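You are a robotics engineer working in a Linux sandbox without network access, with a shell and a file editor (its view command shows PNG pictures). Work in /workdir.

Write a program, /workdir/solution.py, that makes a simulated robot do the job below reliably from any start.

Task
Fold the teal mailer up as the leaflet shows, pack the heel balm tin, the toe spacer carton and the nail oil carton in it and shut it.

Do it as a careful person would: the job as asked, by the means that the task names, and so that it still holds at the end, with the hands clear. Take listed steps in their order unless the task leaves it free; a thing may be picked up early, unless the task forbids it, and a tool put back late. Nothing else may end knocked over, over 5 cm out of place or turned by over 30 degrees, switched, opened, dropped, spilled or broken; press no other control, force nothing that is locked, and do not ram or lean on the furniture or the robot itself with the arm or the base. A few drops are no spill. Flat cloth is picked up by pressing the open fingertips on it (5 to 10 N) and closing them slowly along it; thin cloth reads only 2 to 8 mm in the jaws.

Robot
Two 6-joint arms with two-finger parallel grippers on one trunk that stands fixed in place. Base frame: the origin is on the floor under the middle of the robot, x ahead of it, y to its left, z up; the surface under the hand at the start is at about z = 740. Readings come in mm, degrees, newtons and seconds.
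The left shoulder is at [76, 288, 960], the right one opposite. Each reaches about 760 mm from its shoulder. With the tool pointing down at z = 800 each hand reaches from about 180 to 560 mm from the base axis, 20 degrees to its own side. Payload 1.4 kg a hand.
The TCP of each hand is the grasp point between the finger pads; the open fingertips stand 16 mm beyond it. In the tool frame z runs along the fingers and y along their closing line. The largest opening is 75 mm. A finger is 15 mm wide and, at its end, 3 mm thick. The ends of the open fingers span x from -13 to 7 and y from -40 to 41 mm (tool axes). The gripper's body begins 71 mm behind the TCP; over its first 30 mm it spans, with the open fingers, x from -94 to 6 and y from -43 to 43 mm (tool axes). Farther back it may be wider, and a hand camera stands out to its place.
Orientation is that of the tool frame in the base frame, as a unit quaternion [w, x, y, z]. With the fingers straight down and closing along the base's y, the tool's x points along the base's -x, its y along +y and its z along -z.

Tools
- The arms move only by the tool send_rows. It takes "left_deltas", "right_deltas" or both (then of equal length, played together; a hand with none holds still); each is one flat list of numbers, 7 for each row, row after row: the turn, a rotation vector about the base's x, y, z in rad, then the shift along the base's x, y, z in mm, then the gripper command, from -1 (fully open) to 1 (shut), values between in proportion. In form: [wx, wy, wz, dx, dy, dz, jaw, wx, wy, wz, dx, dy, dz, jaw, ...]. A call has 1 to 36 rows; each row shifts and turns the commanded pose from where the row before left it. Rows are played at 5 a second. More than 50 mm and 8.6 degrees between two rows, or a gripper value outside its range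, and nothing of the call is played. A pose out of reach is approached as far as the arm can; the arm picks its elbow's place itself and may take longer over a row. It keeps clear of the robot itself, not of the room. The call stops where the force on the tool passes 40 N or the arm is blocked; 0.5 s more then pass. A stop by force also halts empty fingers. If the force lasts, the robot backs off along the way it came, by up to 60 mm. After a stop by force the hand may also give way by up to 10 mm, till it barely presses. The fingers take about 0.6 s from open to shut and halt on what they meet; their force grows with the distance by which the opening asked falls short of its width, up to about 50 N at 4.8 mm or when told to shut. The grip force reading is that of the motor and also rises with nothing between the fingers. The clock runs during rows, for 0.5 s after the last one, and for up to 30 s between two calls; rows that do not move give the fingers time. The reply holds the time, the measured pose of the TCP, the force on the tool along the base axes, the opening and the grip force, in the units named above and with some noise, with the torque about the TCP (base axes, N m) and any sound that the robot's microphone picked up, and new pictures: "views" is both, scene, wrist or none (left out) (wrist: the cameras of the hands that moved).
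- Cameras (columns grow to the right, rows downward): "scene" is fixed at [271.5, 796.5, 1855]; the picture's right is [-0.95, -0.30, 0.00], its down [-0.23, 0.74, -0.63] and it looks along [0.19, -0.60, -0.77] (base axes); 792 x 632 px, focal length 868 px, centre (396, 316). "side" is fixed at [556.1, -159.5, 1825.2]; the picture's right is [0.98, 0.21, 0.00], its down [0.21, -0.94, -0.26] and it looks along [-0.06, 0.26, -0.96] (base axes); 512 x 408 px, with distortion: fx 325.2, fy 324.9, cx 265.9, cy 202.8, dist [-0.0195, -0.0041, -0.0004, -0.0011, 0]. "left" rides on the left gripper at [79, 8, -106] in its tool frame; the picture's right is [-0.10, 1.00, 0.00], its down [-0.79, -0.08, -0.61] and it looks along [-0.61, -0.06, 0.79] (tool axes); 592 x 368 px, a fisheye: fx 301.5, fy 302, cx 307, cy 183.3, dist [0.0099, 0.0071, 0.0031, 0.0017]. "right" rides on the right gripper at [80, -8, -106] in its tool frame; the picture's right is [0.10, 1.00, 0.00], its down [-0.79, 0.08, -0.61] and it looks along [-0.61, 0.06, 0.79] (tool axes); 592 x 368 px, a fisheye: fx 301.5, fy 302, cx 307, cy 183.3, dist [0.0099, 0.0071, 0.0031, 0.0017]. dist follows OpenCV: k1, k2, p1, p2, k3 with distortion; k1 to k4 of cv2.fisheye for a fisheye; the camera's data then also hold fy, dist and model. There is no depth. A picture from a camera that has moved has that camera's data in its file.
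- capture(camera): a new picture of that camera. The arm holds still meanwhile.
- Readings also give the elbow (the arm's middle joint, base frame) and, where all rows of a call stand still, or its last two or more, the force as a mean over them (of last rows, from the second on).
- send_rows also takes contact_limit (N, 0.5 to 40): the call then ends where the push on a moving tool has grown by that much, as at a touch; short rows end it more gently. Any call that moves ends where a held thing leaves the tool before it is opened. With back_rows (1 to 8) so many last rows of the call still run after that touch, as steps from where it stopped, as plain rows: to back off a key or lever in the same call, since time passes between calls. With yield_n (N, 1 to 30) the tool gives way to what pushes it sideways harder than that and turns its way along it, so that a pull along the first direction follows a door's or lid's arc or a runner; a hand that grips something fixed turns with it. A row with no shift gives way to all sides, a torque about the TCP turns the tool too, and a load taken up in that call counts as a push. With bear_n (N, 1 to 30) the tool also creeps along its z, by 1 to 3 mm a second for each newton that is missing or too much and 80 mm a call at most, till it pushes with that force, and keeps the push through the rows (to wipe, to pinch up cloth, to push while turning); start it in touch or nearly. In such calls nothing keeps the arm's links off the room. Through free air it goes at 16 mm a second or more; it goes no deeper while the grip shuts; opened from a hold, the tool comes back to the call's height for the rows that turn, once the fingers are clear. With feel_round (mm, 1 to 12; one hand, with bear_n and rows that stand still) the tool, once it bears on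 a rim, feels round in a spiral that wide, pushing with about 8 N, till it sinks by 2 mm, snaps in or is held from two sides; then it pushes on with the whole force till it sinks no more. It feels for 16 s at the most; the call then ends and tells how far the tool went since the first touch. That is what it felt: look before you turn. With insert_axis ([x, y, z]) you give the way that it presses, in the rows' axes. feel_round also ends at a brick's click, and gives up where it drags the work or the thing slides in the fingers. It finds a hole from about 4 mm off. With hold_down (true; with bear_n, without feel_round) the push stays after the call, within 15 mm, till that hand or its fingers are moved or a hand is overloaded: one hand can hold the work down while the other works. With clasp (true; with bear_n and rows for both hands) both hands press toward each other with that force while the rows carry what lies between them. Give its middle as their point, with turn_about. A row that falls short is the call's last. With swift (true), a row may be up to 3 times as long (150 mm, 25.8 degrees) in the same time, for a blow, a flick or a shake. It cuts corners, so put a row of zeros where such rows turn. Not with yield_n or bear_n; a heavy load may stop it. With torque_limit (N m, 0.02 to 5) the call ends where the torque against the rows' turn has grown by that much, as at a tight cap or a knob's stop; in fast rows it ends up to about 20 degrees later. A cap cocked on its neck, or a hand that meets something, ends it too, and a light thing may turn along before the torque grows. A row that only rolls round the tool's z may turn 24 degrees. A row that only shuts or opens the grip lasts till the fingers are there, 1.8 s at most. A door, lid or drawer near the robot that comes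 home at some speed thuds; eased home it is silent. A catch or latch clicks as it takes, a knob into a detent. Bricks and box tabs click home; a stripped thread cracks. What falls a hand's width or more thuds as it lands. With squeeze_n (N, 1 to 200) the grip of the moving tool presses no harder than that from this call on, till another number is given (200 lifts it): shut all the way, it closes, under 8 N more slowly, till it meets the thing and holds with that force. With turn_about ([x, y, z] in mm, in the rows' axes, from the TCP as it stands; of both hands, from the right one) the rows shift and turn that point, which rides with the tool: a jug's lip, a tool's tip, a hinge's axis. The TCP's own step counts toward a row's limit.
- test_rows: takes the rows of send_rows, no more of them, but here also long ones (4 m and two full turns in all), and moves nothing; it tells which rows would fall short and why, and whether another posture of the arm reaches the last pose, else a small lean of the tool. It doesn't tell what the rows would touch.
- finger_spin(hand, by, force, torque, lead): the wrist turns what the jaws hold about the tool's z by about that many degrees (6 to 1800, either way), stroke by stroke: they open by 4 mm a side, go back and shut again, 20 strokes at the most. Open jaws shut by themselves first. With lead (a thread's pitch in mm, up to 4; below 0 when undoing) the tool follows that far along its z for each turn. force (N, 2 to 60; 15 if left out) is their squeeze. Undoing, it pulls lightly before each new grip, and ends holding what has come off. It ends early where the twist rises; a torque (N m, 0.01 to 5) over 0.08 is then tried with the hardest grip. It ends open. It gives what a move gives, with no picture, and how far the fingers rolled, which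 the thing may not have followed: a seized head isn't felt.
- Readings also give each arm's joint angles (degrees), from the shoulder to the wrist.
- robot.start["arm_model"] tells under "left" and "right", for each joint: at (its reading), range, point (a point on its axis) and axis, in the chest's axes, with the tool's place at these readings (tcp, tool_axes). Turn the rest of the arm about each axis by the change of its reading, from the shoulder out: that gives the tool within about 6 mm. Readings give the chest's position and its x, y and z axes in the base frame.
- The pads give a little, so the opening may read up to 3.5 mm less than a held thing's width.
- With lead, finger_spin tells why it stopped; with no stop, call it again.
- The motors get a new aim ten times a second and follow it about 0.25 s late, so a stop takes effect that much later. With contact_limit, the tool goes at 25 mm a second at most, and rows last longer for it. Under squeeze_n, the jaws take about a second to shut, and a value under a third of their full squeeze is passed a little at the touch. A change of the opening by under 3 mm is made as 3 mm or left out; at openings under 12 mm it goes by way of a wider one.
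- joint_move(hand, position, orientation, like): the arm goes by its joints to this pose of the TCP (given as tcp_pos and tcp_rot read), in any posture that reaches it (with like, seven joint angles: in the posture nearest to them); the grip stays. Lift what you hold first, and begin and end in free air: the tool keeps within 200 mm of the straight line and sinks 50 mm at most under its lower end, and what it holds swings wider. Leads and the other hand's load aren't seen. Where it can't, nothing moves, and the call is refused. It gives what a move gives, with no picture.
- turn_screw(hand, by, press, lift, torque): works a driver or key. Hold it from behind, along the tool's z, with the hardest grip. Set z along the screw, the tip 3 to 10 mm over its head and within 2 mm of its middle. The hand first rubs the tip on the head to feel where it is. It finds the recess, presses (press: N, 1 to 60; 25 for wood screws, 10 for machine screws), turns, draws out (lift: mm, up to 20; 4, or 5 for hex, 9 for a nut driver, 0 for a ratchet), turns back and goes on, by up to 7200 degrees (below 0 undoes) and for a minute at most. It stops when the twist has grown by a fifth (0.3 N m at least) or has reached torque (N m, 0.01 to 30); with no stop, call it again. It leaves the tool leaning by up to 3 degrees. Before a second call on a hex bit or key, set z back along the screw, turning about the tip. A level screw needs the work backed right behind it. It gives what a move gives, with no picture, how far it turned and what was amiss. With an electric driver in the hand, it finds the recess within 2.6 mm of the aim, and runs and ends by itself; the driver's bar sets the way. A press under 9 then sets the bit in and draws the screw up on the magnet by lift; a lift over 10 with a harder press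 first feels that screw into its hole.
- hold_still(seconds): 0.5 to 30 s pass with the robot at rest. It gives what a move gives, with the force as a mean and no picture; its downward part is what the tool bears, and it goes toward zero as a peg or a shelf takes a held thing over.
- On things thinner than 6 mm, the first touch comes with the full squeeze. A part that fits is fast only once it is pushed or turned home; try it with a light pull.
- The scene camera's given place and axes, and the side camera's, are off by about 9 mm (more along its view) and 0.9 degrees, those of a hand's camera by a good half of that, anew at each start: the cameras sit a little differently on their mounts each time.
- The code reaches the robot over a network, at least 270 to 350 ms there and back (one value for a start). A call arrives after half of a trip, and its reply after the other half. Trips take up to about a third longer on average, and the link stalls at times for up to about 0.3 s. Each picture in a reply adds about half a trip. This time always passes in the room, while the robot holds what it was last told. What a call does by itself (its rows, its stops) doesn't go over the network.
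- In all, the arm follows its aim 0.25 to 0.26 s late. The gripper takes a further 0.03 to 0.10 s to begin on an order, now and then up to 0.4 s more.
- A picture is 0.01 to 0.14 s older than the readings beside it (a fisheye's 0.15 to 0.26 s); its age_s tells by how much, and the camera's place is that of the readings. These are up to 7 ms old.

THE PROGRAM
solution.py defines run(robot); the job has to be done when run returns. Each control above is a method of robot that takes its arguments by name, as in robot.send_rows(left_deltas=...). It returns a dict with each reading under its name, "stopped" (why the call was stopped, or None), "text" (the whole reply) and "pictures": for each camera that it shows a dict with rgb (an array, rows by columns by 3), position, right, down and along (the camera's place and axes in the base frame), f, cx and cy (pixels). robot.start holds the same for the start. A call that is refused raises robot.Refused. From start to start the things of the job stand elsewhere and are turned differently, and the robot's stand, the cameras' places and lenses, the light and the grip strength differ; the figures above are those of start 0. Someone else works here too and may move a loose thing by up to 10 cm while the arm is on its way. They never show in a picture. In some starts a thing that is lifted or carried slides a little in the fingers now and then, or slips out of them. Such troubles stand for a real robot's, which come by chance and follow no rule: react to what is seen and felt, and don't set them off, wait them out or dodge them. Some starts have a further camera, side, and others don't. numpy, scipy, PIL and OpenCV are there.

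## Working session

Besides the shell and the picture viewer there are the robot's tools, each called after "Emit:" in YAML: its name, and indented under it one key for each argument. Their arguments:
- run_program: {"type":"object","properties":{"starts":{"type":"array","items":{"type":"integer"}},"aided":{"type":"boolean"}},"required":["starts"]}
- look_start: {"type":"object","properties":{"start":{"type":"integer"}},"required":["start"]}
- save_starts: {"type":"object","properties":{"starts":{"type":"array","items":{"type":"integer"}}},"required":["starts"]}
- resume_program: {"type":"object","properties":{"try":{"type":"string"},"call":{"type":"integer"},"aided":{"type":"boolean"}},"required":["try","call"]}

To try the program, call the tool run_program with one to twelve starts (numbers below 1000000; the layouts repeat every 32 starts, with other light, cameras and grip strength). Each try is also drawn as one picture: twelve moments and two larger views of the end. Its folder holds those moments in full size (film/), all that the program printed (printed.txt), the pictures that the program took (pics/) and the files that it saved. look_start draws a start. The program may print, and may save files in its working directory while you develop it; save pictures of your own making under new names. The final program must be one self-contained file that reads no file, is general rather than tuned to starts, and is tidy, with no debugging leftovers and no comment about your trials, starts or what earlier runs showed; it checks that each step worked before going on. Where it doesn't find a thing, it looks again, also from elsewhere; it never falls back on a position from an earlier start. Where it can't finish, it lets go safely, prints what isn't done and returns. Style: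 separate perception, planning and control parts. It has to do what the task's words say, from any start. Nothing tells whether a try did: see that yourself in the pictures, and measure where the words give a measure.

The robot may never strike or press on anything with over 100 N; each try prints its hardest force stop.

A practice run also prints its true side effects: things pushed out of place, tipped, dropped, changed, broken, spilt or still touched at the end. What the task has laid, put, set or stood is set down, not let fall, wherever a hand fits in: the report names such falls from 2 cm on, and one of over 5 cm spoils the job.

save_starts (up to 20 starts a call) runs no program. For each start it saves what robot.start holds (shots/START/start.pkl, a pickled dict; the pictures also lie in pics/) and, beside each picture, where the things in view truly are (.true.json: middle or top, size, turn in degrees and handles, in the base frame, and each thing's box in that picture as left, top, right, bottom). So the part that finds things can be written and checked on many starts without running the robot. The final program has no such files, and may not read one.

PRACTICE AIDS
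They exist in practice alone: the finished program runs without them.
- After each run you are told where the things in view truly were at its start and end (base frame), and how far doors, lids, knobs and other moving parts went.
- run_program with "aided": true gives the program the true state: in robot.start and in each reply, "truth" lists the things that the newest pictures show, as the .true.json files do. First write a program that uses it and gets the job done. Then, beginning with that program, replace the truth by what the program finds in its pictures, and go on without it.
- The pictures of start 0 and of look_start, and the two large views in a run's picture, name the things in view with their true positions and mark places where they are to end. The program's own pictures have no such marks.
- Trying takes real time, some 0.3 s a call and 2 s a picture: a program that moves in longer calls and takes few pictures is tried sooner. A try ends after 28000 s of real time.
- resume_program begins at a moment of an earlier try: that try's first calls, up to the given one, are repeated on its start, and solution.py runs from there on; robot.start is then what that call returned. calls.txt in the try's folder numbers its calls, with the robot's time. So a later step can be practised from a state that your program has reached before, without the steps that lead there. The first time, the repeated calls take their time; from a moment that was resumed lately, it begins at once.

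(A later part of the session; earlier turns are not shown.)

Emit:
resume_program:
  try: "062_start19"
  call: 8
  aided: true

```text
start 19: the program ran to its end; ended at 60 s after 27 calls; force stops 0; side effects: none; picture: runs/064_start19/film.png
truly, at the start (base frame, mm): teal mailer middle [448.0, 123.0, 741.0], turned -87.0 degrees; heel balm tin middle [401.0, -197.0, 756.0], turned -155.0 degrees; teal mailer inside top [452.0, 123.0, 743.0], turned -87.0 degrees; toe spacer carton middle [442.0, -267.0, 756.0], turned -150.0 degrees; nail oil carton middle [479.0, -332.0, 757.0], turned -145.0 degrees; order board middle [440.0, -265.0, 744.0], turned -150.0 degrees; teal mailer front wall middle [356.0, 117.0, 741.0], turned to 0.0 degrees (shut 90.0, open 0.0); teal mailer right front ear middle [364.0, -10.0, 741.0], turned to -0.0 degrees (shut 90.0, open 0.0); teal mailer right inner wall middle [460.0, -81.0, 741.0], turned to 0.0 degrees (shut 90.0, open 0.0); teal mailer right wall top middle [458.0, -47.0, 741.0], turned to 0.0 degrees (shut 90.0, open 0.0); teal mailer right outer wall middle [456.0, -12.0, 741.0], turned to 0.0 degrees (shut 90.0, open 0.0); teal mailer left front ear middle [349.0, 244.0, 741.0], turned to -0.0 degrees (shut 90.0, open 0.0); teal mailer left outer wall middle [440.0, 257.0, 741.0], turned to 0.0 degrees (shut 90.0, open 0.0); teal mailer right back ear middle [547.0, 1.0, 741.0], turned to 0.0 degrees (shut 90.0, open 0.0); teal mailer back wall middle [541.0, 128.0, 741.0], turned to -0.0 degrees (shut 90.0, open 0.0); teal mailer left wall top middle [438.0, 292.0, 741.0], turned to 0.0 degrees (shut 90.0, open 0.0)
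truly, at the end (base frame, mm): teal mailer middle [450.0, 118.0, 742.0], turned -86.0 degrees; heel balm tin middle [401.0, -197.0, 756.0], turned -155.0 degrees; teal mailer inside top [454.0, 118.0, 743.0], turned -86.0 degrees; toe spacer carton middle [442.0, -267.0, 756.0], turned -150.0 degrees; nail oil carton middle [479.0, -332.0, 757.0], turned -145.0 degrees; teal mailer front wall middle [357.0, 111.0, 742.0], turned to 0.0 degrees (shut 90.0, open 0.0); teal mailer left front ear middle [349.0, 239.0, 742.0], turned to 0.0 degrees (shut 90.0, open 0.0); teal mailer left outer wall middle [440.0, 253.0, 742.0], turned to 0.0 degrees (shut 90.0, open 0.0); teal mailer left wall top middle [438.0, 287.0, 742.0], turned to -0.0 degrees (shut 90.0, open 0.0); teal mailer left inner wall middle [435.0, 322.0, 742.0], turned to -0.0 degrees (shut 90.0, open 0.0); teal mailer right front ear middle [367.0, -16.0, 742.0], turned to 0.0 degrees (shut 90.0, open 0.0); teal mailer back wall middle [543.0, 125.0, 742.0], turned to -0.0 degrees (shut 90.0, open 0.0); teal mailer left back ear middle [532.0, 252.0, 742.0], turned to 0.0 degrees (shut 90.0, open 0.0); teal mailer right outer wall middle [459.0, -17.0, 742.0], turned to 0.0 degrees (shut 90.0, open 0.0); teal mailer right wall top middle [462.0, -51.0, 742.0], turned to 0.0 degrees (shut 90.0, open 0.0); teal mailer right back ear middle [550.0, -3.0, 742.0], turned to 0.0 degrees (shut 90.0, open 0.0)
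truly, parts that move: teal mailer front wall turns from 90 (shut) to 0 (open) degrees: 0 at the start, 0 to 0 on the way, 0 at the end; teal mailer right front ear turns from 90 (shut) to 0 (open) degrees: -0 at the start, -0 to -0 on the way, 0 at the end; teal mailer right inner wall turns from 90 (shut) to 0 (open) degrees: 0 at the start, 0 to 0 on the way, 0 at the end; teal mailer right wall top turns from 90 (shut) to 0 (open) degrees: 0 at the start, 0 to 0 on the way, 0 at the end; teal mailer right outer wall turns from 90 (shut) to 0 (open) degrees: 0 at the start, 0 to 0 on the way, 0 at the end; teal mailer left front ear turns from 90 (shut) to 0 (open) degrees: -0 at the start, -0 to -0 on the way, 0 at the end; teal mailer left outer wall turns from 90 (shut) to 0 (open) degrees: 0 at the start, 0 to 0 on the way, 0 at the end; teal mailer right back ear turns from 90 (shut) to 0 (open) degrees: 0 at the start, 0 to 0 on the way, 0 at the end
stopped
wall 22:15:06 22:16:17 calls 35 time 60.3 real 71
```

```bash
cd /workdir && grep '^X' runs/064_start19/trace.txt
```

```text
X trial 0 {'tilt0': 6} left 1 35 45
X 16 down w 74.6 g 0.0 in [-60.4   0.3] out [-134.8   -3.4] F [ 0.8  5.7 26.6] fr 0.0 box [448.2 122.6   3.3]
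X 18 shut w 54.8 g 10.4 in [-75.   -1.4] out [-129.6   -3.1] F [-5.5  5.7 25.4] fr 0.0 box [444.8 122.    3.6]
X 20 -4 w 25.0 g 0.0 in [-75.2  -1.6] out [-100.1    0.5] F [-3.2  1.2 24. ] fr 0.0 box [444.4 122.    3.6]
X 22 -12 w 0.0 g 42.1 in [-78.3  -1.1] out [-78.3  -1.1] F [-1.4  0.6 18.4] fr 0.0 box [443.4 122.    3.6]
X trial 1 {'tilt0': 6, 'sq': 7.0} left 1 35 45
X 28 down w 74.6 g 0.1 in [-59.2   0.4] out [-133.6   -3.4] F [ 1.5  5.4 26. ] fr 0.0 box [448.4 120.    3.6]
X 30 shut w 55.2 g 3.9 in [-74.2  -1. ] out [-129.3   -2.8] F [-2.3  5.3 25. ] fr 0.0 box [445.6 120.    4. ]
X 32 -4 w 22.2 g 0.0 in [-75.9  -1.6] out [-98.    0.2] F [-3.5  1.6 23.9] fr 0.0 box [445.2 120.    3.8]
X 34 -12 w 0.0 g 32.5 in [-78.8  -1.1] out [-78.8  -1.1] F [-1.5  0.7 18.5] fr 0.0 box [444.6 120.    4. ]
```

```bash
cd /workdir && grep -n "^def \|^class " src/55_moves.py src/56_moves2.py src/60_control.py src/70_job.py && cat dev/x_pry2.py && cat mk.sh
```

```text
src/55_moves.py:8:def rest_after(angle):
src/55_moves.py:13:def posture(lean_u, lean_v, camera):
src/55_moves.py:18:def leaning(azimuth, lean, tilt):
src/55_moves.py:23:def tip_corner(R, direction):
src/55_moves.py:29:class Fork:
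src/55_moves.py:61:def press_down(m, hand, spot, R, opening, force):
src/55_moves.py:69:def drag_blank(m, hand, route, u, v, lean, camera):
src/55_moves.py:83:def pry_up(m, hand, camera, lean, along, tilt, inset):
src/55_moves.py:100:def take_hold(m, hand, fork, tilt, deepest):
src/55_moves.py:134:def clamped(fork, radius, angle, **more):
src/55_moves.py:140:def swing_to(m, fork, radius, angle, **more):
src/55_moves.py:146:def let_go(m, hand, fork, radius, tilt, rest):
src/55_moves.py:158:def hold(m, hand, camera, lean, along, tilt, route=()):
src/55_moves.py:168:def slide(m, hand, route):
src/55_moves.py:173:def release(m, hand):
src/55_moves.py:181:def carry(m, hand, **how):
src/55_moves.py:187:def set_front_wall(m, hand, camera, lean, along, tilt, angle):
src/55_moves.py:195:def lift_off(m, hand, distance=40.):
src/55_moves.py:201:def back_away(m, hand, back, up):
src/55_moves.py:206:def fingertip_on(m, name, u, v, folds, R, force, **more):
src/55_moves.py:213:def pin_for_lid(m, u, v, lean_u, lean_v, camera):
src/55_moves.py:223:def lift_lid(m, lean, azimuth, push=8., angle=55.):
src/55_moves.py:248:def set_back_wall(m, first_lean, last_lean, first_along, last_along, last_tilt, angle):
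src/55_moves.py:286:def sweep_limits(first, last):
src/55_moves.py:293:def sweep(m, side, name, spots, moment, angle, postures, giving=0., brace=0.):
src/55_moves.py:322:def fold_front_ear(m, side, angle, **postures):
src/55_moves.py:328:def fold_back_ear(m, side, angle, **postures):
src/55_moves.py:333:def tip_up(m, hand, side, angle):
src/55_moves.py:340:def side_panels(side):
src/55_moves.py:344:def note_locked(box, side):
src/55_moves.py:348:def on_side_wall(m, side, lean, along, wall, roll, radius, tilt, opening, force):
src/55_moves.py:358:def raise_side_wall(m, side, lean, along):
src/55_moves.py:378:def roll_side_wall(m, side, lean, along, first_lean):
src/55_moves.py:420:def open_and_leave(m, hand, opening=40., back=62., up=0.):
src/55_moves.py:427:def stand_back_wall(m, side, lean_u, lean_v, camera, push):
src/56_moves2.py:3:class Load:
src/56_moves2.py:17:def pick_up(m, load, skew):
src/56_moves2.py:36:def set_down(m, spot, rise, *axes, frame=None):
src/56_moves2.py:53:def put_in(m, v, facing, u, shift, swing, more_lean, more_tilt):
src/56_moves2.py:59:def pack(m, item, flip, lean, tilt, skew, **placing):
src/56_moves2.py:65:def draw_board(m, board, along, across, lean):
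src/56_moves2.py:74:def clamping(m, name, spot, approach, camera, folds, **more):
src/56_moves2.py:81:def hold_tuck(m, side, camera, lean, along):
src/56_moves2.py:101:def fold_wing(m, side, camera, lean, along, angle, **postures):
src/56_moves2.py:112:def fold_tuck(m, side, camera, lean, along, lid, angle):
src/56_moves2.py:123:def crease_moment(angle, rest):
src/56_moves2.py:130:def lead_tuck_in(m, side, camera, lean, along, first_tilt, stop_u, stop_v, stop_camera):
src/56_moves2.py:174:def press_lid(m, hand, v, lean_u, lean_v, camera):
src/60_control.py:10:def row_between(last, command):
src/60_control.py:15:class Hands(Mover):
src/60_control.py:261:def check_unmoved(name, expected, found, shift, turn):
src/70_job.py:10:def sweep_postures(*values):
src/70_job.py:14:class Job:
DIG=1
def prepare(job):
    m=job.m
    for trial,T in enumerate(TRIALS):
        opts=[dict(hand=h,camera=c,along=a,inset=4) for h in SIDE for c in(1,-1) for a in(-50,50)]
        c,room=tune(m,pry_up,opts); hand=c['hand']; fork=Fork('front',c['camera'],c['lean'],c['along'])
        def peek(tag):
            m.photograph(hand); pl,ang,T=truth_of(m.robot.truth)
            *_,p,R=forward(hand,m.read_joints(hand)+m.offsets[hand]); Tn,o=frame_of(m.box.place); w=m.reading[hand+'_width']
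            a,b=((p+R@x-o)@Tn for x in(fork.inner(w),fork.outer(w)))
            log('X',m.robot.calls,tag,'w',w,'g',m.reading[hand+'_grasp_force'],'in',a[[0,2]],'out',b[[0,2]],'F',vec(*m.reading[hand+'_force'])@Tn,'fr',ang.get('front'),'box',pl)
            return w
        log('X trial',trial,T,hand,c['camera'],round(c['lean']),round(c['along']))
        if attempt_pry(m,hand,fork,peek,**T): break
    raise Enough()
def attempt_pry(m,hand,fork,peek,inset=8,tilt0=3,sq=10.,sq2=None,down=16,down2=25,fwd=2,fwd2=5):
    foot=fork.on_panel(0.,-inset)+CARD/2*Z
    m.reach(hand,Way(foot+35*Z,fork.axes(tilt0),fork.inner(OPEN),OPEN,touch={'front':ANYHOW})); m.observe(hand)
    m.move(hand,Way(foot+10*Z,step=10.),Way(foot,step=2.),Way(force=-down*Z),still=1); peek('down')
    m.move(hand,Way(force=fwd*fork.inward-down*Z,shut=True),still=5,squeeze=sq); peek('shut')
    m.move(hand,Way(R=fork.axes(-4.),turn=1.,force=fwd2*fork.inward-down2*Z)); peek(-4)
    for t in (-12,-20,-28,-36,-46):
        m.move(hand,Way(R=fork.axes(t),turn=1.8),squeeze=sq2)
        if peek(t)<50: break
    else: return True
    m.move(hand,Way(force=-2*Z),Way(shut=False,rows=2),Way(foot+5*Z,force=NO_FORCE),Way(foot+35*Z))
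# usage: sh mk.sh 'python settings'
cd /workdir; cat src/[0-8]*.py dev/harness.py > solution.py; printf '%s\n' "$1" >> solution.py; python3 -c "exec(open('solution.py').read())"
```

```bash
cd /workdir && cat src/55_moves.py
```

```text
# ======================================================================
# Planning: the moves
# ======================================================================

NO_FORCE = np.zeros(3)


def rest_after(angle):
    """Where a crease comes to rest after it was folded this far."""
    return max(0.56 * (angle - 7.), 0.)


def posture(lean_u, lean_v, camera):
    """Tool axes: the hand leans over the mailer by these angles, its camera toward an azimuth."""
    return rotation(vec(-lean_v, lean_u, 0.)) @ rz(camera + 180.) @ DOWN


def leaning(azimuth, lean, tilt):
    """Tool axes with the camera toward an azimuth; the hand leans that way, and tilts across it."""
    return rz(azimuth) @ rx(tilt) @ ry(lean) @ rz(180.) @ DOWN


def tip_corner(R, direction):
    """The point of the shut fingertips that leads in this direction."""
    d = direction @ R
    return vec(.5 + 6.5 * np.tanh(8. * d[0]), 3. * np.tanh(8. * d[1]), 16.)


class Fork:
    """The two fingers astride a panel's free edge, closing across its crease.

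    The outer finger is the one beyond the edge.  `camera` (1 or -1) is the side
    of the hand's camera and `lean` the hand's lean along the crease, toward it.
    """

    def __init__(self, name, camera, lean, along):
        panel = PANELS[INDEX[name]]
        self.name, self.azimuth, self.camera, self.lean = name, panel.inward, camera, lean
        self.inward = heading(panel.inward)
        self.crease = panel.crease + along * panel.axis + CARD / 2 * Z
        self.length = ((panel.crease - panel.corners) @ self.inward).max()

    def axes(self, tilt):
        """The hand leans outward, over the free edge, by tilt."""
        return (rz(self.azimuth) @ ry(-tilt) @ rx(-self.camera * self.lean)
                @ rz(180. + 90. * self.camera) @ DOWN)

    def outer(self, opening):
        return vec(.5 + 6.5 * np.tanh(self.lean / 5.), -self.camera * opening / 2, 16.)

    def inner(self, opening):
        return self.outer(-opening)

    def ray(self, angle):
        return sin(angle) * Z - cos(angle) * self.inward

    def on_panel(self, angle, radius):
        return self.crease + radius * self.ray(angle)


def press_down(m, hand, spot, R, opening, force):
    """Pins something flat to the table with the fingertips."""
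    m.reach(hand, Way(spot + 35 * Z, R, tip_corner(R, -Z), opening))
    m.look(hand)
    m.move(hand, Way(spot + 6 * Z, R, step=12.), Way(spot, step=3.), Way(force=-force * Z))


@tunable(u=(-30, 30, 150), v=(-60, 0, 60), lean=(-25, 0, 25), camera=(0, 180, 360))
def drag_blank(m, hand, route, u, v, lean, camera):
    """Slides the flat blank under the open fingertips."""
    press_down(m, hand, vec(u, v, CARD), leaning(camera, lean, 0.), OPEN, 13.)
    spot, R = m.here(hand)
    ways, last = [], m.box.place
    for place in route:
        forth = unit((place - last) * (X + Y)) @ rz(place[2])
        ways.append(Way(spot, R, force=4.5 * forth - 13 * Z, place=place, step=12.))
        last = place
    m.move(hand, *ways, still=2)
    m.move(hand, Way(force=NO_FORCE), Way(spot + 35 * Z))


@tunable(lean=(-35, 3, 35), along=(-75, -50, 75), tilt=(37, 48, 48))
def pry_up(m, hand, camera, lean, along, tilt, inset):
    """Lifts the flat front wall: one finger pins the crease, the other pinches the edge and rises."""
    name = 'front'
    fork = Fork(name, camera, lean, along)
    foot = fork.on_panel(0., -inset) + CARD / 2 * Z
    m.reach(hand, Way(foot + 35 * Z, fork.axes(3.), fork.inner(OPEN), OPEN, touch={name: ANYHOW}))
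    m.look(hand)
    m.move(hand, Way(foot + 6 * Z, step=10.), Way(foot, step=2.), Way(force=-16 * Z), still=1)
    m.move(hand, Way(force=2 * fork.inward - 16 * Z, shut=True), still=5, squeeze=10.)
    m.check_grip(hand, fork.length - 15., OPEN - 2.)
    m.move(hand, Way(R=fork.axes(-4.), turn=1., force=5 * fork.inward - 25 * Z, folds={name: 7.}))
    m.move(hand, Way(rows=2), Way(R=fork.axes(-tilt), turn=1.8, folds={name: tilt}), squeeze=15.)
    rest = rest_after(tilt + 2.)
    m.move(hand, Way(R=fork.axes(-rest), turn=5., force=-5 * Z, folds={name: rest}), Way(shut=False, rows=2),
           Way(foot + 5 * Z, force=NO_FORCE), Way(foot + 35 * Z))


def take_hold(m, hand, fork, tilt, deepest):
    """Clamps a raised panel; gives the grip's distance from the crease and the angle that the panel had."""
    name = fork.name

    def layout():
        angle = m.box[name]
        slant = min(tilt, 90. - angle)
        return angle, slant, min(deepest, fork.length * sin(angle) / cos(slant))

    def outer_at(angle):
        return fork.on_panel(angle, fork.length) - depth * fork.ray(90. - slant) - CARD / 2 * fork.inward

    def spanned(angle):
        return CARD + min(depth * np.tan(np.radians(90. - slant - angle)), fork.length * cos(angle))

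    start, slant, depth = layout()
    wide = min(spanned(start) + 26., OPEN)
    m.reach(hand, Way(outer_at(start) - 12 * fork.inward + (depth + 15.) * fork.ray(90. - slant),
                      fork.axes(slant), fork.outer(wide), wide, touch=dict.fromkeys(m.box.in_line(name), ANYHOW)))
    m.look(hand)
    start, slant, depth = layout()
    wide = min(spanned(start) + 26., OPEN)
    beside = outer_at(start) - 12 * fork.inward
    narrow = spanned(start) + 3.
    m.move(hand, Way(beside + (depth + 10.) * fork.ray(90. - slant), fork.axes(slant), fork.outer(wide), wide),
           Way(beside, step=10.), Way(outer_at(start), step=6.),
           Way(point=fork.outer(narrow), opening=narrow, rows=3), Way(shut=True, force=-2 * Z),
           still=3, squeeze=HARDEST_GRIP)
    m.move(hand, *(Way(outer_at(a), point=fork.outer(spanned(a)), opening=spanned(a), folds={name: a},
                       force=-4 * Z, step=8.) for a in np.linspace(start, 90. - slant, 4)), still=1)
    m.check_grip(hand, 0.3, 9.)
    return fork.length - depth, start


def clamped(fork, radius, angle, **more):
    """The waypoint at which the clamped panel stands at this angle."""
    return Way(fork.on_panel(angle, radius), fork.axes(90. - angle), fork.outer(0.),
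               folds={fork.name: angle}, **more)


def swing_to(m, fork, radius, angle, **more):
    start = m.box[fork.name]
    count = int(abs(angle - start) / 15.) + 1
    return [clamped(fork, radius, a, **more) for a in np.linspace(start, angle, count + 1)[1:]]


def let_go(m, hand, fork, radius, tilt, rest):
    rest = m.box.locked.get(fork.name, rest)
    angle = max(rest, 90. - tilt)
    m.move(hand, *swing_to(m, fork, radius, angle, force=-2 * Z))
    wide = min(24. + fork.length * sin(angle - rest), OPEN)
    spot = fork.on_panel(angle, radius) + 10 * fork.ray(angle + 90.)
    m.move(hand, Way(spot + 8 * Z, point=fork.inner(wide), opening=wide, shut=False, force=NO_FORCE,
                     rows=4, folds={fork.name: rest}),
           Way(spot + (fork.length - radius + 20.) * fork.ray(angle), step=15.))


@tunable(lean=(-45, 10, 45), along=(-70, 0, 70), tilt=(5, 13, 35))
def hold(m, hand, camera, lean, along, tilt, route=()):
    """Takes the mailer by its front wall, slides it along a route of places and keeps hold of it."""
    fork = Fork('front', camera, lean, along)
    radius, rest = take_hold(m, hand, fork, tilt, 46. if m.box['front'] < 60. else 36.)
    m.grips[hand] = let_go, fork, radius, tilt, max(rest, rest_after(86.))
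    m.move(hand, *swing_to(m, fork, radius, max(86.5, rest), force=-4 * Z))
    slide(m, hand, route)


@tunable()
def slide(m, hand, route):
    at, R = m.here(hand)
    m.move(hand, *(Way(at, R, force=-3 * Z, place=place, step=18., turn=5.) for place in route), Way(force=-6 * Z))


def release(m, hand):
    """Ends whatever hold the hand has on the mailer."""
    if hand in m.grips:
        how, *arguments = m.grips.pop(hand)
        how(m, hand, *arguments)


@tunable(**hold.limits)
def carry(m, hand, **how):
    hold(m, hand, **how)
    release(m, hand)


@tunable(lean=(-30, 4, 30), along=(-50, 45, 50), tilt=(20, 20, 45))
def set_front_wall(m, hand, camera, lean, along, tilt, angle):
    """Folds the front wall so far over that it springs back to upright."""
    fork = Fork('front', camera, lean, along)
    radius, _ = take_hold(m, hand, fork, tilt, 34.)
    m.move(hand, *swing_to(m, fork, radius, angle, force=-5 * Z), still=2)
    let_go(m, hand, fork, radius, tilt, rest_after(angle))


def lift_off(m, hand, distance=40.):
    at, R = m.here(hand)
    m.move(hand, Way(force=NO_FORCE), Way(at + 10 * Z, step=10.), Way(at + 10 * Z - distance * R[:, 2]))


@tunable(back=(0, 50, 60), up=(0, 20, 70))
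def back_away(m, hand, back, up):
    at, R = m.here(hand)
    m.move(hand, Way(at + up * Z - back * R[:, 2], step=15.))


def fingertip_on(m, name, u, v, folds, R, force, **more):
    """The waypoint at which the shut fingertips have pushed a panel to these angles."""
    spot, normal = m.box.folded(folds).on_panel(name, u, v)
    return Way(spot - CARD / 2 * normal, R, tip_corner(R, normal), force=force * normal, folds=folds, **more)


@tunable(u=(-25, -21, -14), v=(10, 27, 50), lean_u=(-42, -38, -30), lean_v=(-10, 12, 25), camera=(70, 80, 100))
def pin_for_lid(m, u, v, lean_u, lean_v, camera):
    """The right hand pins the base, leaning away from the lid, which will come to lie against it."""
    touch = dict.fromkeys(('front', 'lid', 'tuck', 'left wing', 'right wing'), WITH_PALM)
    press_down(m, 'right', vec(u, v, CARD), posture(-14., lean_v, camera), 0., 22.)
    m.move('right', Way(R=posture(lean_u, lean_v, camera), touch=touch, folds={'front': min(m.box['front'], 100. + lean_u)}))
    m.grips['right'] = lift_off, 140.
    m.imagine({'back': 142., 'lid': -30.})


@tunable(lean=(-25, 0, 45), azimuth=(180, 185, 200))
def lift_lid(m, lean, azimuth, push=8., angle=55.):
    """The outer finger's pad bears on the far edge of a wing and takes it up by friction."""
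    fork = Fork('back', -1, lean, 0.)
    fork.azimuth = azimuth
    inward, edge, wide, tilt = heading(azimuth), vec(230., 110., 0.), 45., 8.
    m.reach('left', Way(edge - 14 * inward + 30 * Z, fork.axes(tilt), fork.outer(wide), wide, touch={'left wing': ANYHOW}))
    m.look('left')

    def lifted(wall, push, lift):
        folds = {'back': wall, 'lid': min(.7 * wall, 4. * lift)}
        spot, normal = m.box.folded(folds).on_panel('left wing', *edge[:2])
        toward = unit(vec(HALF_DEPTH, 65., 0.) - spot)
        return Way(spot, fork.axes(tilt - .5 * (wall + folds['lid'])), force=push * toward + lift * normal,
                   folds=folds, step=12.)

    m.move('left', Way(edge - 14 * inward + 8 * Z, step=10.), Way(edge - 14 * inward + Z, force=-4 * Z, step=2.),
           Way(edge + Z, force=4 * inward - 3 * Z, rows=4), Way(force=push * inward - 2 * Z, rows=2))
    m.move('left', *(lifted(wall, push, 1.8) for wall in (3., 9., 18., 30., 42., angle)),
           lifted(.7 * angle, push, .8), lifted(rest_after(angle - 15.), 0., 0.))
    at, R = m.here('left')
    m.move('left', Way(at - 15 * inward - 40 * R[:, 2]))


@tunable(first_lean=(-25, 16, 35), last_lean=(-25, 10, 35), first_along=(10, 50, 70), last_along=(10, 50, 70),
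         last_tilt=(10, 30, 45))
def set_back_wall(m, first_lean, last_lean, first_along, last_along, last_tilt, angle):
    """From behind the lid, folds the back wall so far over that it springs back to upright.

    Once the left hand bears down on the mailer through the wall, the right one gets out from under the lid.
    """
    def pushing(wall, moment):
        lean, along = (np.interp(wall, (45., 115.), ends) for ends in ((first_lean, last_lean), (first_along, last_along)))
        u = np.interp(wall + max(lid, 0.), (30., 55., 72., 85., 100., 120.), (280., 268., 225., 185., 150., 122.))
        R = Fork('back', -1, lean, 0.).axes(np.clip(132. - wall, last_tilt, 52.))
        return fingertip_on(m, 'lid' if u > 125. else 'back', u, along, {'back': wall, 'lid': min(112. - wall, lid)}, R,
                            moment / (u - HALF_DEPTH), step=16.)

    def aside(wall):
        return Way(pushing(wall, 0.).at + (20 * X if wall > 60. else -22 * Z))

    def bearing(wall, forth, down):
        way = pushing(wall, 0.)
        way.force = vec(-forth, 0., -down)
        return way

    lid = m.box['lid']
    first = pushing(m.box['back'], 0.)
    m.reach('left', Way(first.at + 55 * X - 18 * Z, first.R, first.point, 0.,
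                        touch=dict.fromkeys(('tuck', 'lid', 'back'), ANYHOW)))
    m.look('left')
    start, lid = m.box['back'], m.box['lid']
    walls = [wall for wall in (35., 50., 62., 72., 85., 100., 112., 125., 135.) if wall > start + 7.]
    m.move('left', aside(start), *(pushing(wall, 170. + 2. * wall) for wall in walls), bearing(142., 2., 8.), still=1)
    release(m, 'right')
    m.park('right')
    m.move('left', bearing(angle, .5, 15.), still=1)
    m.push_home('left', -Z, 24.)
    lid = 0.
    last = pushing(86., 0.)
    m.move('left', bearing(135., .5, 3.), pushing(110., 50.), last,
           Way(last.at + 45 * X - 5 * Z, folds={'left back ear': -22., 'right back ear': -22.}))


def sweep_limits(first, last):
    """Limits for the first and the last posture of a sweep (two leans and the camera's azimuth)."""
    ranges = {'u': (-55, 50), 'v': (-40, 65), 'camera': (60, 300)}
    return {f'{end}_{name}': (low, usual, high) for end, posture in (('first', first), ('last', last))
            for (name, (low, high)), usual in zip(ranges.items(), posture)}


def sweep(m, side, name, spots, moment, angle, postures, giving=0., brace=0.):
    """Folds a flap about an upright crease with the shut fingertips, from one posture to another."""
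    hand, start = FLANK[side], m.box[name]
    first, last = (vec(*(postures[f'{end}_{part}'] for part in ('u', 'v', 'camera'))) for end in ('first', 'last'))
    radius = abs(spots[0][1] - PANELS[INDEX[name]].crease[1])
    parent = PANELS[INDEX[name]].parent
    upright = m.box[parent]

    def pushing(a, share=1.):
        done = np.clip(a / angle, 0., 1.)
        u, v, camera = first + done * (last - first)
        spot = spots[0] + done * (spots[1] - spots[0])
        folds = {name: a, parent: min(upright + share * giving * (cos(a) + .6), 92.)}
        return fingertip_on(m, name, *spot, folds, posture(u, side * v, side * camera),
                            share * moment / radius, step=8.)

    clear = pushing(start - 22., 0.)
    m.reach(hand, Way(clear.at - 45 * clear.R[:, 2], clear.R, clear.point, 0., touch={name: FROM_OUTSIDE}))
    m.look(hand)
    start, upright = m.box[name], m.box[parent]
    m.move(hand, Way(pushing(start - 22., 0.).at, step=15.), pushing(start, 0.),
           *(pushing(a) for a in np.linspace(start, angle, 9)[1:]), still=1, brace=brace)
    rest = rest_after(angle)
    clear = pushing(rest - 20., 0.)
    m.move(hand, pushing(angle - 25., .6), pushing(angle - 50., .3), pushing(rest, 0.), Way(clear.at, clear.R, clear.point),
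           Way(clear.at - 45 * clear.R[:, 2]), brace=brace)


@tunable(**sweep_limits((-9, 50, 95), (-1, 44, 128)))
def fold_front_ear(m, side, angle, **postures):
    spot = vec(-98., side * 145.)
    sweep(m, side, FLANK[side] + ' front ear', (spot, spot), 90., angle, postures)


@tunable(**sweep_limits((7, 56, 181), (-25, 26, 266)))
def fold_back_ear(m, side, angle, **postures):
    spots = vec(86., side * 147.), vec(98., side * 145.)
    sweep(m, side, FLANK[side] + ' back ear', spots, 90., angle, postures, giving=7.)


def tip_up(m, hand, side, angle):
    """The holding hand rolls the mailer about the lower edge of its own side."""
    at, R = m.here(hand)
    pivot, turn = -side * HALF_WIDTH * Y, rx(side * angle)
    m.move(hand, Way(pivot + turn @ (at - pivot), turn @ R, force=-6 * Z * (angle < 0.), turn=3.))


def side_panels(side):
    return [f'{FLANK[side]} {part}' for part in ('outer', 'top', 'inner', 'front ear', 'back ear')]


def note_locked(box, side):
    box.lock({'front': 90., **dict(zip(side_panels(side), (90., 87., 93., 90., 90.)))})


def on_side_wall(m, side, lean, along, wall, roll, radius, tilt, opening, force):
    """The waypoint at which the inner finger holds a side wall at an angle, rolled over by another."""
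    outer, top, inner, *_ = side_panels(side)
    fork, folds = Fork(outer, -side, lean, 0.), {outer: wall, top: roll / 2, inner: roll / 2}
    spot, normal = m.box.folded(folds).on_panel(inner, along, side * (173.1 + radius))
    return Way(spot - CARD / 2 * normal, fork.axes(tilt), fork.inner(opening + 6. * (roll < 90.)), opening,
               force=force * normal, folds=folds, step=14.)


@tunable(lean=(-10, 29, 45), along=(-35, -8, 35))
def raise_side_wall(m, side, lean, along):
    """While the other hand tips the mailer, the fingers get under a side wall and swing it up."""
    def pushing(wall, roll, radius, tilt, force):
        return on_side_wall(m, side, lean, along, wall, roll, radius, tilt, 0., force)

    hand, under = FLANK[side], vec(along, side * 212., 12.)
    first = pushing(0., 0., 40., 52., 0.)
    m.reach(hand, Way(under + vec(0., side * 50., 35.), first.R, first.point, 0.,
                      touch=dict.fromkeys(side_panels(side), ANYHOW)))
    m.look(hand)
    tip_up(m, OTHER[hand], side, 11.)
    m.move(hand, Way(under + side * 35 * Y, folds={hand + ' outer': 20.}), Way(under))
    m.move(hand, pushing(28., 5., 42., 52., 1.5))
    tip_up(m, OTHER[hand], side, -11.)
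    last = pushing(rest_after(90.), 0., 42., 52., 0.)
    m.move(hand, pushing(45., 8., 42., 52., 1.7), pushing(65., 8., 38., 48., 1.8), pushing(90., 10., 30., 42., 2.5),
           pushing(65., 4., 38., 48., .8), last, Way(last.at + side * 45 * Y))


@tunable(lean=(48, 49, 51), along=(26, 36, 40), first_lean=(-10, 29, 50))
def roll_side_wall(m, side, lean, along, first_lean):
    """Rolls a raised side wall over the ears and presses its tabs home with a sliding pinch and the palm."""
    hand = FLANK[side]
    outer, top, inner, *_ = side_panels(side)
    fork, rolled = Fork(outer, -side, lean, 0.), m.box[top] + m.box[inner]

    def pushing(wall, roll, *more):
        share = np.clip((wall + roll - 50.) / 110., 0., 1.)
        return on_side_wall(m, side, first_lean + share * (lean - first_lean), along - 40. * (1. - share),
                            wall, max(roll, rolled), *more)

    def outside():
        return pushing(m.box[outer], 0., 42., 52., 0., 0.)

    first = outside()
    m.reach(hand, Way(first.at + vec(0., side * 40., rolled / 3), first.R, first.point, 0.,
                      touch=dict.fromkeys(side_panels(side), WITH_PALM)))
    m.look(hand)
    m.move(hand, outside(), pushing(max(65., m.box[outer]), 8., 38., 48., 0., 1.), pushing(88., 10., 42., 35., 0., 2.))
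    m.move(hand, pushing(92., 45., 47., 25., 60., 4.), pushing(92., 70., 47., 18., 70., 4.),
           pushing(91., 95., 47., 12., 64., 4.))

    def pinching(roll, tilt):
        way = pushing(90., roll, 47., tilt, 0., 0.)
        way.opening = (HALF_WIDTH + CARD / 2 - side * way.at[1]) / cos(tilt) + 2.
        way.point, way.force = fork.inner(way.opening), 4. * cos(roll - 90.) * -Z - Z
        return way

    m.move(hand, pinching(115., 10.), pinching(135., 6.), pinching(155., 3.))
    seat = vec(along - (TIP - PALM)[2] * sin(lean), side * 99.8, WALL + CARD + 4.)
    m.move(hand, Way(seat - side * 6 * Y + 6 * Z, fork.axes(0.), PALM, 23., force=-Z, step=4.))
    for squeeze, push in m.until_clicks(2, ((12., 22.), (9., 28.), (15., 30.), (7., 30.))):
        m.move(hand, Way(force=-Z), Way(opening=23., shut=False, rows=2), Way(seat - side * 4 * Y + 13 * Z))
        m.move(hand, Way(seat + 13 * Z, opening=9., shut=True, folds={top: 90., inner: 90.}), still=3,
               squeeze=HARDEST_GRIP)
        m.move(hand, Way(rows=2), Way(seat, force=-push * Z), still=3, squeeze=squeeze)
    m.move(hand, Way(force=-6 * Z))
    m.move(hand, Way(opening=9., shut=True), still=2, squeeze=HARDEST_GRIP)
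    note_locked(m.box, side)
    m.grips[hand] = open_and_leave, 30., 65., 40.


def open_and_leave(m, hand, opening=40., back=62., up=0.):
    m.move(hand, Way(force=NO_FORCE), Way(opening=opening, shut=False, rows=3))
    at, R = m.here(hand)
    m.move(hand, Way(at + up * Z - back * R[:, 2]))


@tunable(lean_u=(0, 12, 45), lean_v=(10, 62, 65), camera=(60, 179, 300))
def stand_back_wall(m, side, lean_u, lean_v, camera, push):
    """Nudges the back wall on until its ears rest on the base."""
    hand, R = FLANK[side], posture(lean_u, side * lean_v, side * camera)

    def pushing(angle, force):
        return fingertip_on(m, 'back', 108., side * 88., {'back': angle}, R, force, step=8.)

    clear = pushing(m.box['back'], 0.)
    m.reach(hand, Way(clear.at + 18 * X - 40 * R[:, 2], R, clear.point, 0.,
                      touch=dict.fromkeys(('back', 'lid', hand + ' wing'), FROM_OUTSIDE)))
    m.look(hand)
    m.move(hand, Way(pushing(m.box['back'], 0.).at + 18 * X), pushing(m.box['back'], 0.), pushing(93., push), still=1)
    m.push_home(hand, -X, push + 2.)
    m.move(hand, Way(pushing(90., 0.).at + 18 * X, force=NO_FORCE), Way(clear.at + 18 * X - 40 * R[:, 2]))
```

```bash
cd /workdir && cat src/60_control.py
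```

```text
# ======================================================================
# Control: the real arms
# ======================================================================

JOINT_FRICTION = vec(.3, .65, .45, .3, .4, .4)           # degrees of lag
FLEX = 0.25                                              # mm per N that the readings don't show
HARDEST_GRIP = 200.


def row_between(last, command):
    p, R, jaw = command
    return np.r_[np.radians(turn_of(R @ last[1].T)), p - last[0], jaw]


class Hands(Mover):
    """Moves the soft arms along waypoints, making up for friction, load and offsets."""

    def __init__(self, robot, sight):
        super().__init__(Mailer(FOR_SIDE_WALLS.ideal), {}, [])
        self.robot, self.sight, self.reading = robot, sight, robot.start
        self.commanded, self.aim, self.lag, self.trim = {}, {}, {}, {}
        self.clicks, self.touched, self.pictures = 0, False, []
        for hand in SIDE:
            self.start_afresh(hand)

    def first_look(self):
        self.pictures = [Picture(camera, self.reading['pictures'][camera], self.reading) for camera in MOUNT]
        for picture in self.pictures[1:]:
            self.sight.calibrate_mount(picture)
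        self.sight.update(self.pictures, self.box, True)
        self.restate()

    def read_pose(self, hand):
        return tool_pose(self.reading, hand)

    def read_joints(self, hand):
        return inverse(hand, *self.read_pose(hand))[0]

    def start_afresh(self, hand):
        """Takes the measured pose for the commanded one."""
        self.commanded[hand] = self.read_pose(hand)
        self.aim[hand] = self.read_joints(hand)
        self.lag[hand], self.trim[hand] = np.zeros(6), np.zeros(6)
        self.stance[hand] = free_way(hand, self.aim[hand] + self.offsets[hand], self.reading[hand + '_width'])
        self.stance[hand].shut = self.carries(hand)

    def carries(self, hand):
        return hand == 'right' and self.load is not None

    def restate(self):
        """Brings the stances in line with what is now known of the joints' offsets."""
        self.offsets = {hand: joint_offsets(self.sight.mean, hand) for hand in SIDE}
        for hand, way in self.stance.items():
            *_, p, way.R = forward(hand, self.aim[hand] + self.offsets[hand])
            way.at = p + way.R @ way.point

    def command_for(self, hand, q, jaw, push=0.):
        """The pose and grip to command for the arm to get to the true joint angles q."""
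        aim = q - self.offsets[hand]
        self.lag[hand] = np.clip(self.lag[hand] + 3. * (aim - self.aim[hand]),
                                 -JOINT_FRICTION, JOINT_FRICTION)
        self.aim[hand] = aim
        asked = np.clip(aim + self.lag[hand] + self.trim[hand] + push, JOINT_LOW + .3, JOINT_HIGH - .3)
        return *forward(hand, asked)[4:], jaw

    def in_rows(self, commands):
        """Each hand's list of commands, filled in so that one row leads from each to the next."""
        filled, last = {hand: [] for hand in commands}, dict(self.commanded)
        for poses in zip(*commands.values()):
            rows = {hand: row_between(last[hand], pose) for hand, pose in zip(commands, poses)}
            count = 1 + int(max(max(np.linalg.norm(row[:3]) / .146, np.linalg.norm(row[3:6]) / 48.) for row in rows.values()))
            for hand, row in rows.items():
                p, R, *_ = last[hand]
                filled[hand] += [(p + share * row[3:6], rotation(share * np.degrees(row[:3])) @ R, row[6])
                                 for share in np.arange(1., count + 1.) / count]
                last[hand] = filled[hand][-1]
        return filled

    def play(self, commands, options):
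        """One call.  Gives how many commands were played, and by how much each hand fell short of the last."""
        deltas = {hand + '_deltas': np.ravel(list(map(row_between, [self.commanded[hand]] + poses, poses[:36]))).tolist()
                  for hand, poses in commands.items()}
        try:
            self.reading = self.robot.send_rows(**deltas, views='none', **options)
        except self.robot.Refused as refusal:
            for hand in commands:
                self.start_afresh(hand)
            raise Trouble(f'the robot refuses a move: {refusal}') from refusal
        text, stopped = self.reading['text'], self.reading['stopped']
        self.clicks += text.count('click')
        short = {hand: float(mm) for hand, mm in re.findall(r'(left|right) hand out of reach.*short by ([\d.]+)', text)}
        last_row = re.search(r'row (\d+)', text) if stopped or short else None
        count = int(last_row.group(1)) if last_row else 36
        self.commanded.update({hand: poses[:count][-1][:2] for hand, poses in commands.items()})
        return count, short

    def send(self, commands, **options):
        """Plays commands.  A slight shortfall, or card that slides out of the fingers, is no reason to break off."""
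        stops = 0
        while any(commands.values()):
            commands = self.in_rows(commands)
            count, short = self.play(commands, options)
            stopped = self.reading['stopped']
            stops += bool(stopped)
            commands = {hand: poses[count:] for hand, poses in commands.items()}
            if stops > 6 or max(short.values(), default=0.) > 20. or stopped and (self.load or 'left the tool' not in stopped):
                for hand in SIDE if stopped else short:
                    self.start_afresh(hand)
                if stopped and 'left the tool' in stopped:
                    self.load = None
                raise Trouble(f"the {' and '.join(commands)} arm was stopped: {stopped or 'out of reach'}")
            if stopped:
                length = max(map(len, commands.values()))
                again = {hand: [(*self.commanded[hand], self.jaw(hand))] for hand in SIDE}
                commands = {hand: again[hand] + commands.get(hand, again[hand] * length) for hand in SIDE}
            for hand in SIDE if stopped else short:
                self.commanded[hand] = self.read_pose(hand)

    def move(self, hand, *ways, still=0, squeeze=None, brace=0.):
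        """With brace, the other hand meets that share of the level push as it comes."""
        commands, forces, self.touched = {hand: []}, [], True
        for way in ways:
            track, _ = self.advance(hand, way)
            postures, _ = inverse(hand, track.p, track.R)
            pushes = wind_up(hand, postures, track.point, track.force)
            commands[hand] += [self.command_for(hand, q, self.jaw(hand, opening), push)
                               for q, push, opening in zip(postures, pushes, track.opening)]
            forces += list(track.force)
        if brace:
            other = OTHER[hand]
            way, q = self.stance[other], self.aim[other] + self.offsets[other]
            pushes = wind_up(other, q[None], way.point[None], way.force - brace * np.array(forces) * (X + Y))
            commands[other] = [self.command_for(other, q, self.jaw(other), push) for push in pushes]
        self.send({h: c + c[-1:] * still for h, c in commands.items()},
                  **({'squeeze_n': squeeze} if squeeze else {}))

    def jaw(self, hand, opening=None):
        way = self.stance[hand]
        opening = way.opening if opening is None else opening
        return 1. if way.shut else float(np.clip(1. - 2. * opening / OPEN, -1., 1.))

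    def travel(self, hand, goal):
        """Goes through free air to a full waypoint."""
        q_to, _ = inverse(hand, goal.tcp(), goal.R)
        route = free_route(self, hand, self.aim[hand] + self.offsets[hand], q_to,
                           max(goal.opening, self.stance[hand].opening), 45. * bool(self.load))
        self.stance[hand] = goal
        commands = []
        for a, b in zip(route, route[1:]):
            fine = a + np.linspace(0., 1., 9)[:, None] * (b - a)
            *_, p, R = forward(hand, fine)
            count = max(8. * np.linalg.norm(np.diff(p, axis=0), axis=1).max() / 42.,
                        8. * max(np.linalg.norm(turn_of(m)) for m in R[1:] @ transposed(R[:-1])) / 7.6)
            for share in np.arange(1., int(count) + 2.) / (int(count) + 1.):
                commands.append(self.command_for(hand, a + share * (b - a), self.jaw(hand)))
        self.send({hand: commands + commands[-1:] * 2})
        if np.abs(self.aim[hand] - self.read_joints(hand)).max() > 1.5:
            self.send({hand: commands[-1:] * 3})
        error = np.clip(self.aim[hand] - self.read_joints(hand), -1.5, 1.5)
        self.trim[hand] += error - np.clip(error, -.3, .3)

    def reach(self, hand, way):
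        self.travel(hand, way.following(free_way(hand, PARK, self.stance[hand].opening), self.box.place))

    def is_at(self, hand, q):
        return np.abs(self.aim[hand] + self.offsets[hand] - q).max() < 6.

    def park(self, hand, q=PARK):
        goal = free_way(hand, q, self.stance[hand].opening)
        goal.shut = self.stance[hand].shut
        if not self.is_at(hand, q):
            self.travel(hand, goal)

    def relax(self):
        for hand in sorted(SIDE, key=lambda h: h in self.grips):
            if self.stance[hand].force.any():
                self.move(hand, Way(force=NO_FORCE), still=1)

    def withdraw(self, hand):
        """Lets go of the mailer and backs away; an item stays in the fingers."""
        if self.is_at(hand, PARK):
            return
        width = self.reading[hand + '_width']
        self.grips.pop(hand, None)
        if hand == 'right' and width < 10.:
            self.load = None
        if not self.carries(hand) and (width > .3 or self.stance[hand].shut):
            self.move(hand, Way(opening=np.clip(width + 12., 26., OPEN), shut=False, rows=4))
        back_away(self, **tune(self, back_away, [dict(hand=hand)], trials=40)[0])

    def shortfall(self, hand):
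        """From where the hand's tool point truly is to where it is to be."""
        way = self.stance[hand]
        *_, p, R = forward(hand, self.read_joints(hand) + self.offsets[hand])
        return way.at - (p + R @ way.point - FLEX * way.force)

    def push_home(self, hand, direction, most=14.):
        """Pushes harder until the tool point has got as far as it is to go in this direction."""
        turn, _ = frame_of(self.box.place)
        for _ in range(7):
            missing = self.shortfall(hand) @ turn @ direction
            force = self.stance[hand].force @ turn
            if missing < 1. or force @ direction >= most:
                break
            self.move(hand, Way(force=force + direction * min(0.4 * missing + .3, 3.)), still=1)

    def check_home(self, hand, direction, name):
        missing = self.shortfall(hand) @ frame_of(self.box.place)[0] @ direction
        if missing > 5.:
            raise Trouble(f'{name} stops {missing:.0f} mm short')

    def until_clicks(self, count, attempts):
        """Hands out the attempts until so many clicks have been heard since the last time."""
        for attempt in attempts:
            if self.clicks >= count:
                break
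            yield attempt
        if self.clicks < count:
            raise Trouble('the tabs do not click home')
        self.clicks = 0

    def check_grip(self, hand, low, high):
        width = self.reading[hand + '_width']
        if not low <= width <= high:
            raise Trouble(f'the {hand} fingers stand {width:.0f} mm apart, not {low:.0f} to {high:.0f}')

    def imagine(self, folds):
        pass

    def photograph(self, *cameras):
        return [Picture(camera, self.robot.capture(camera=camera)['pictures'][camera], self.reading)
                for camera in cameras]

    def observe(self, *hands):
        """Takes new pictures and finds the mailer in them; tells whether they show it."""
        self.pictures = self.photograph('scene', *hands)
        seen = self.sight.update(self.pictures, self.box, self.touched)
        self.touched = not seen
        self.restate()
        return seen

    def look(self, hand):
        """The last look before a hand touches the mailer."""
        expected = self.box.place
        if not self.observe(hand):
            raise Trouble('the mailer is not seen')
        check_unmoved('mailer', expected, self.box.place, 25., 10.)

    def look_at(self, item):
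        """The last look before the right hand takes an item."""
        pictures, expected = self.photograph('right'), item.place
        self.sight.prepare(pictures)
        self.restate()
        place, agreement = find_thing(pictures, self.sight.mean, item, [expected], 10., 6. * (not item.round))
        if agreement < .2:
            raise Trouble(f'the {item.name} is not where it was')
        item.place = place
        check_unmoved(item.name, expected, place, 40., 16.)


def check_unmoved(name, expected, found, shift, turn):
    if np.linalg.norm((found - expected)[:2]) > shift or abs(wrap(found[2] - expected[2])) > turn:
        raise Trouble(f'the {name} has moved')
```

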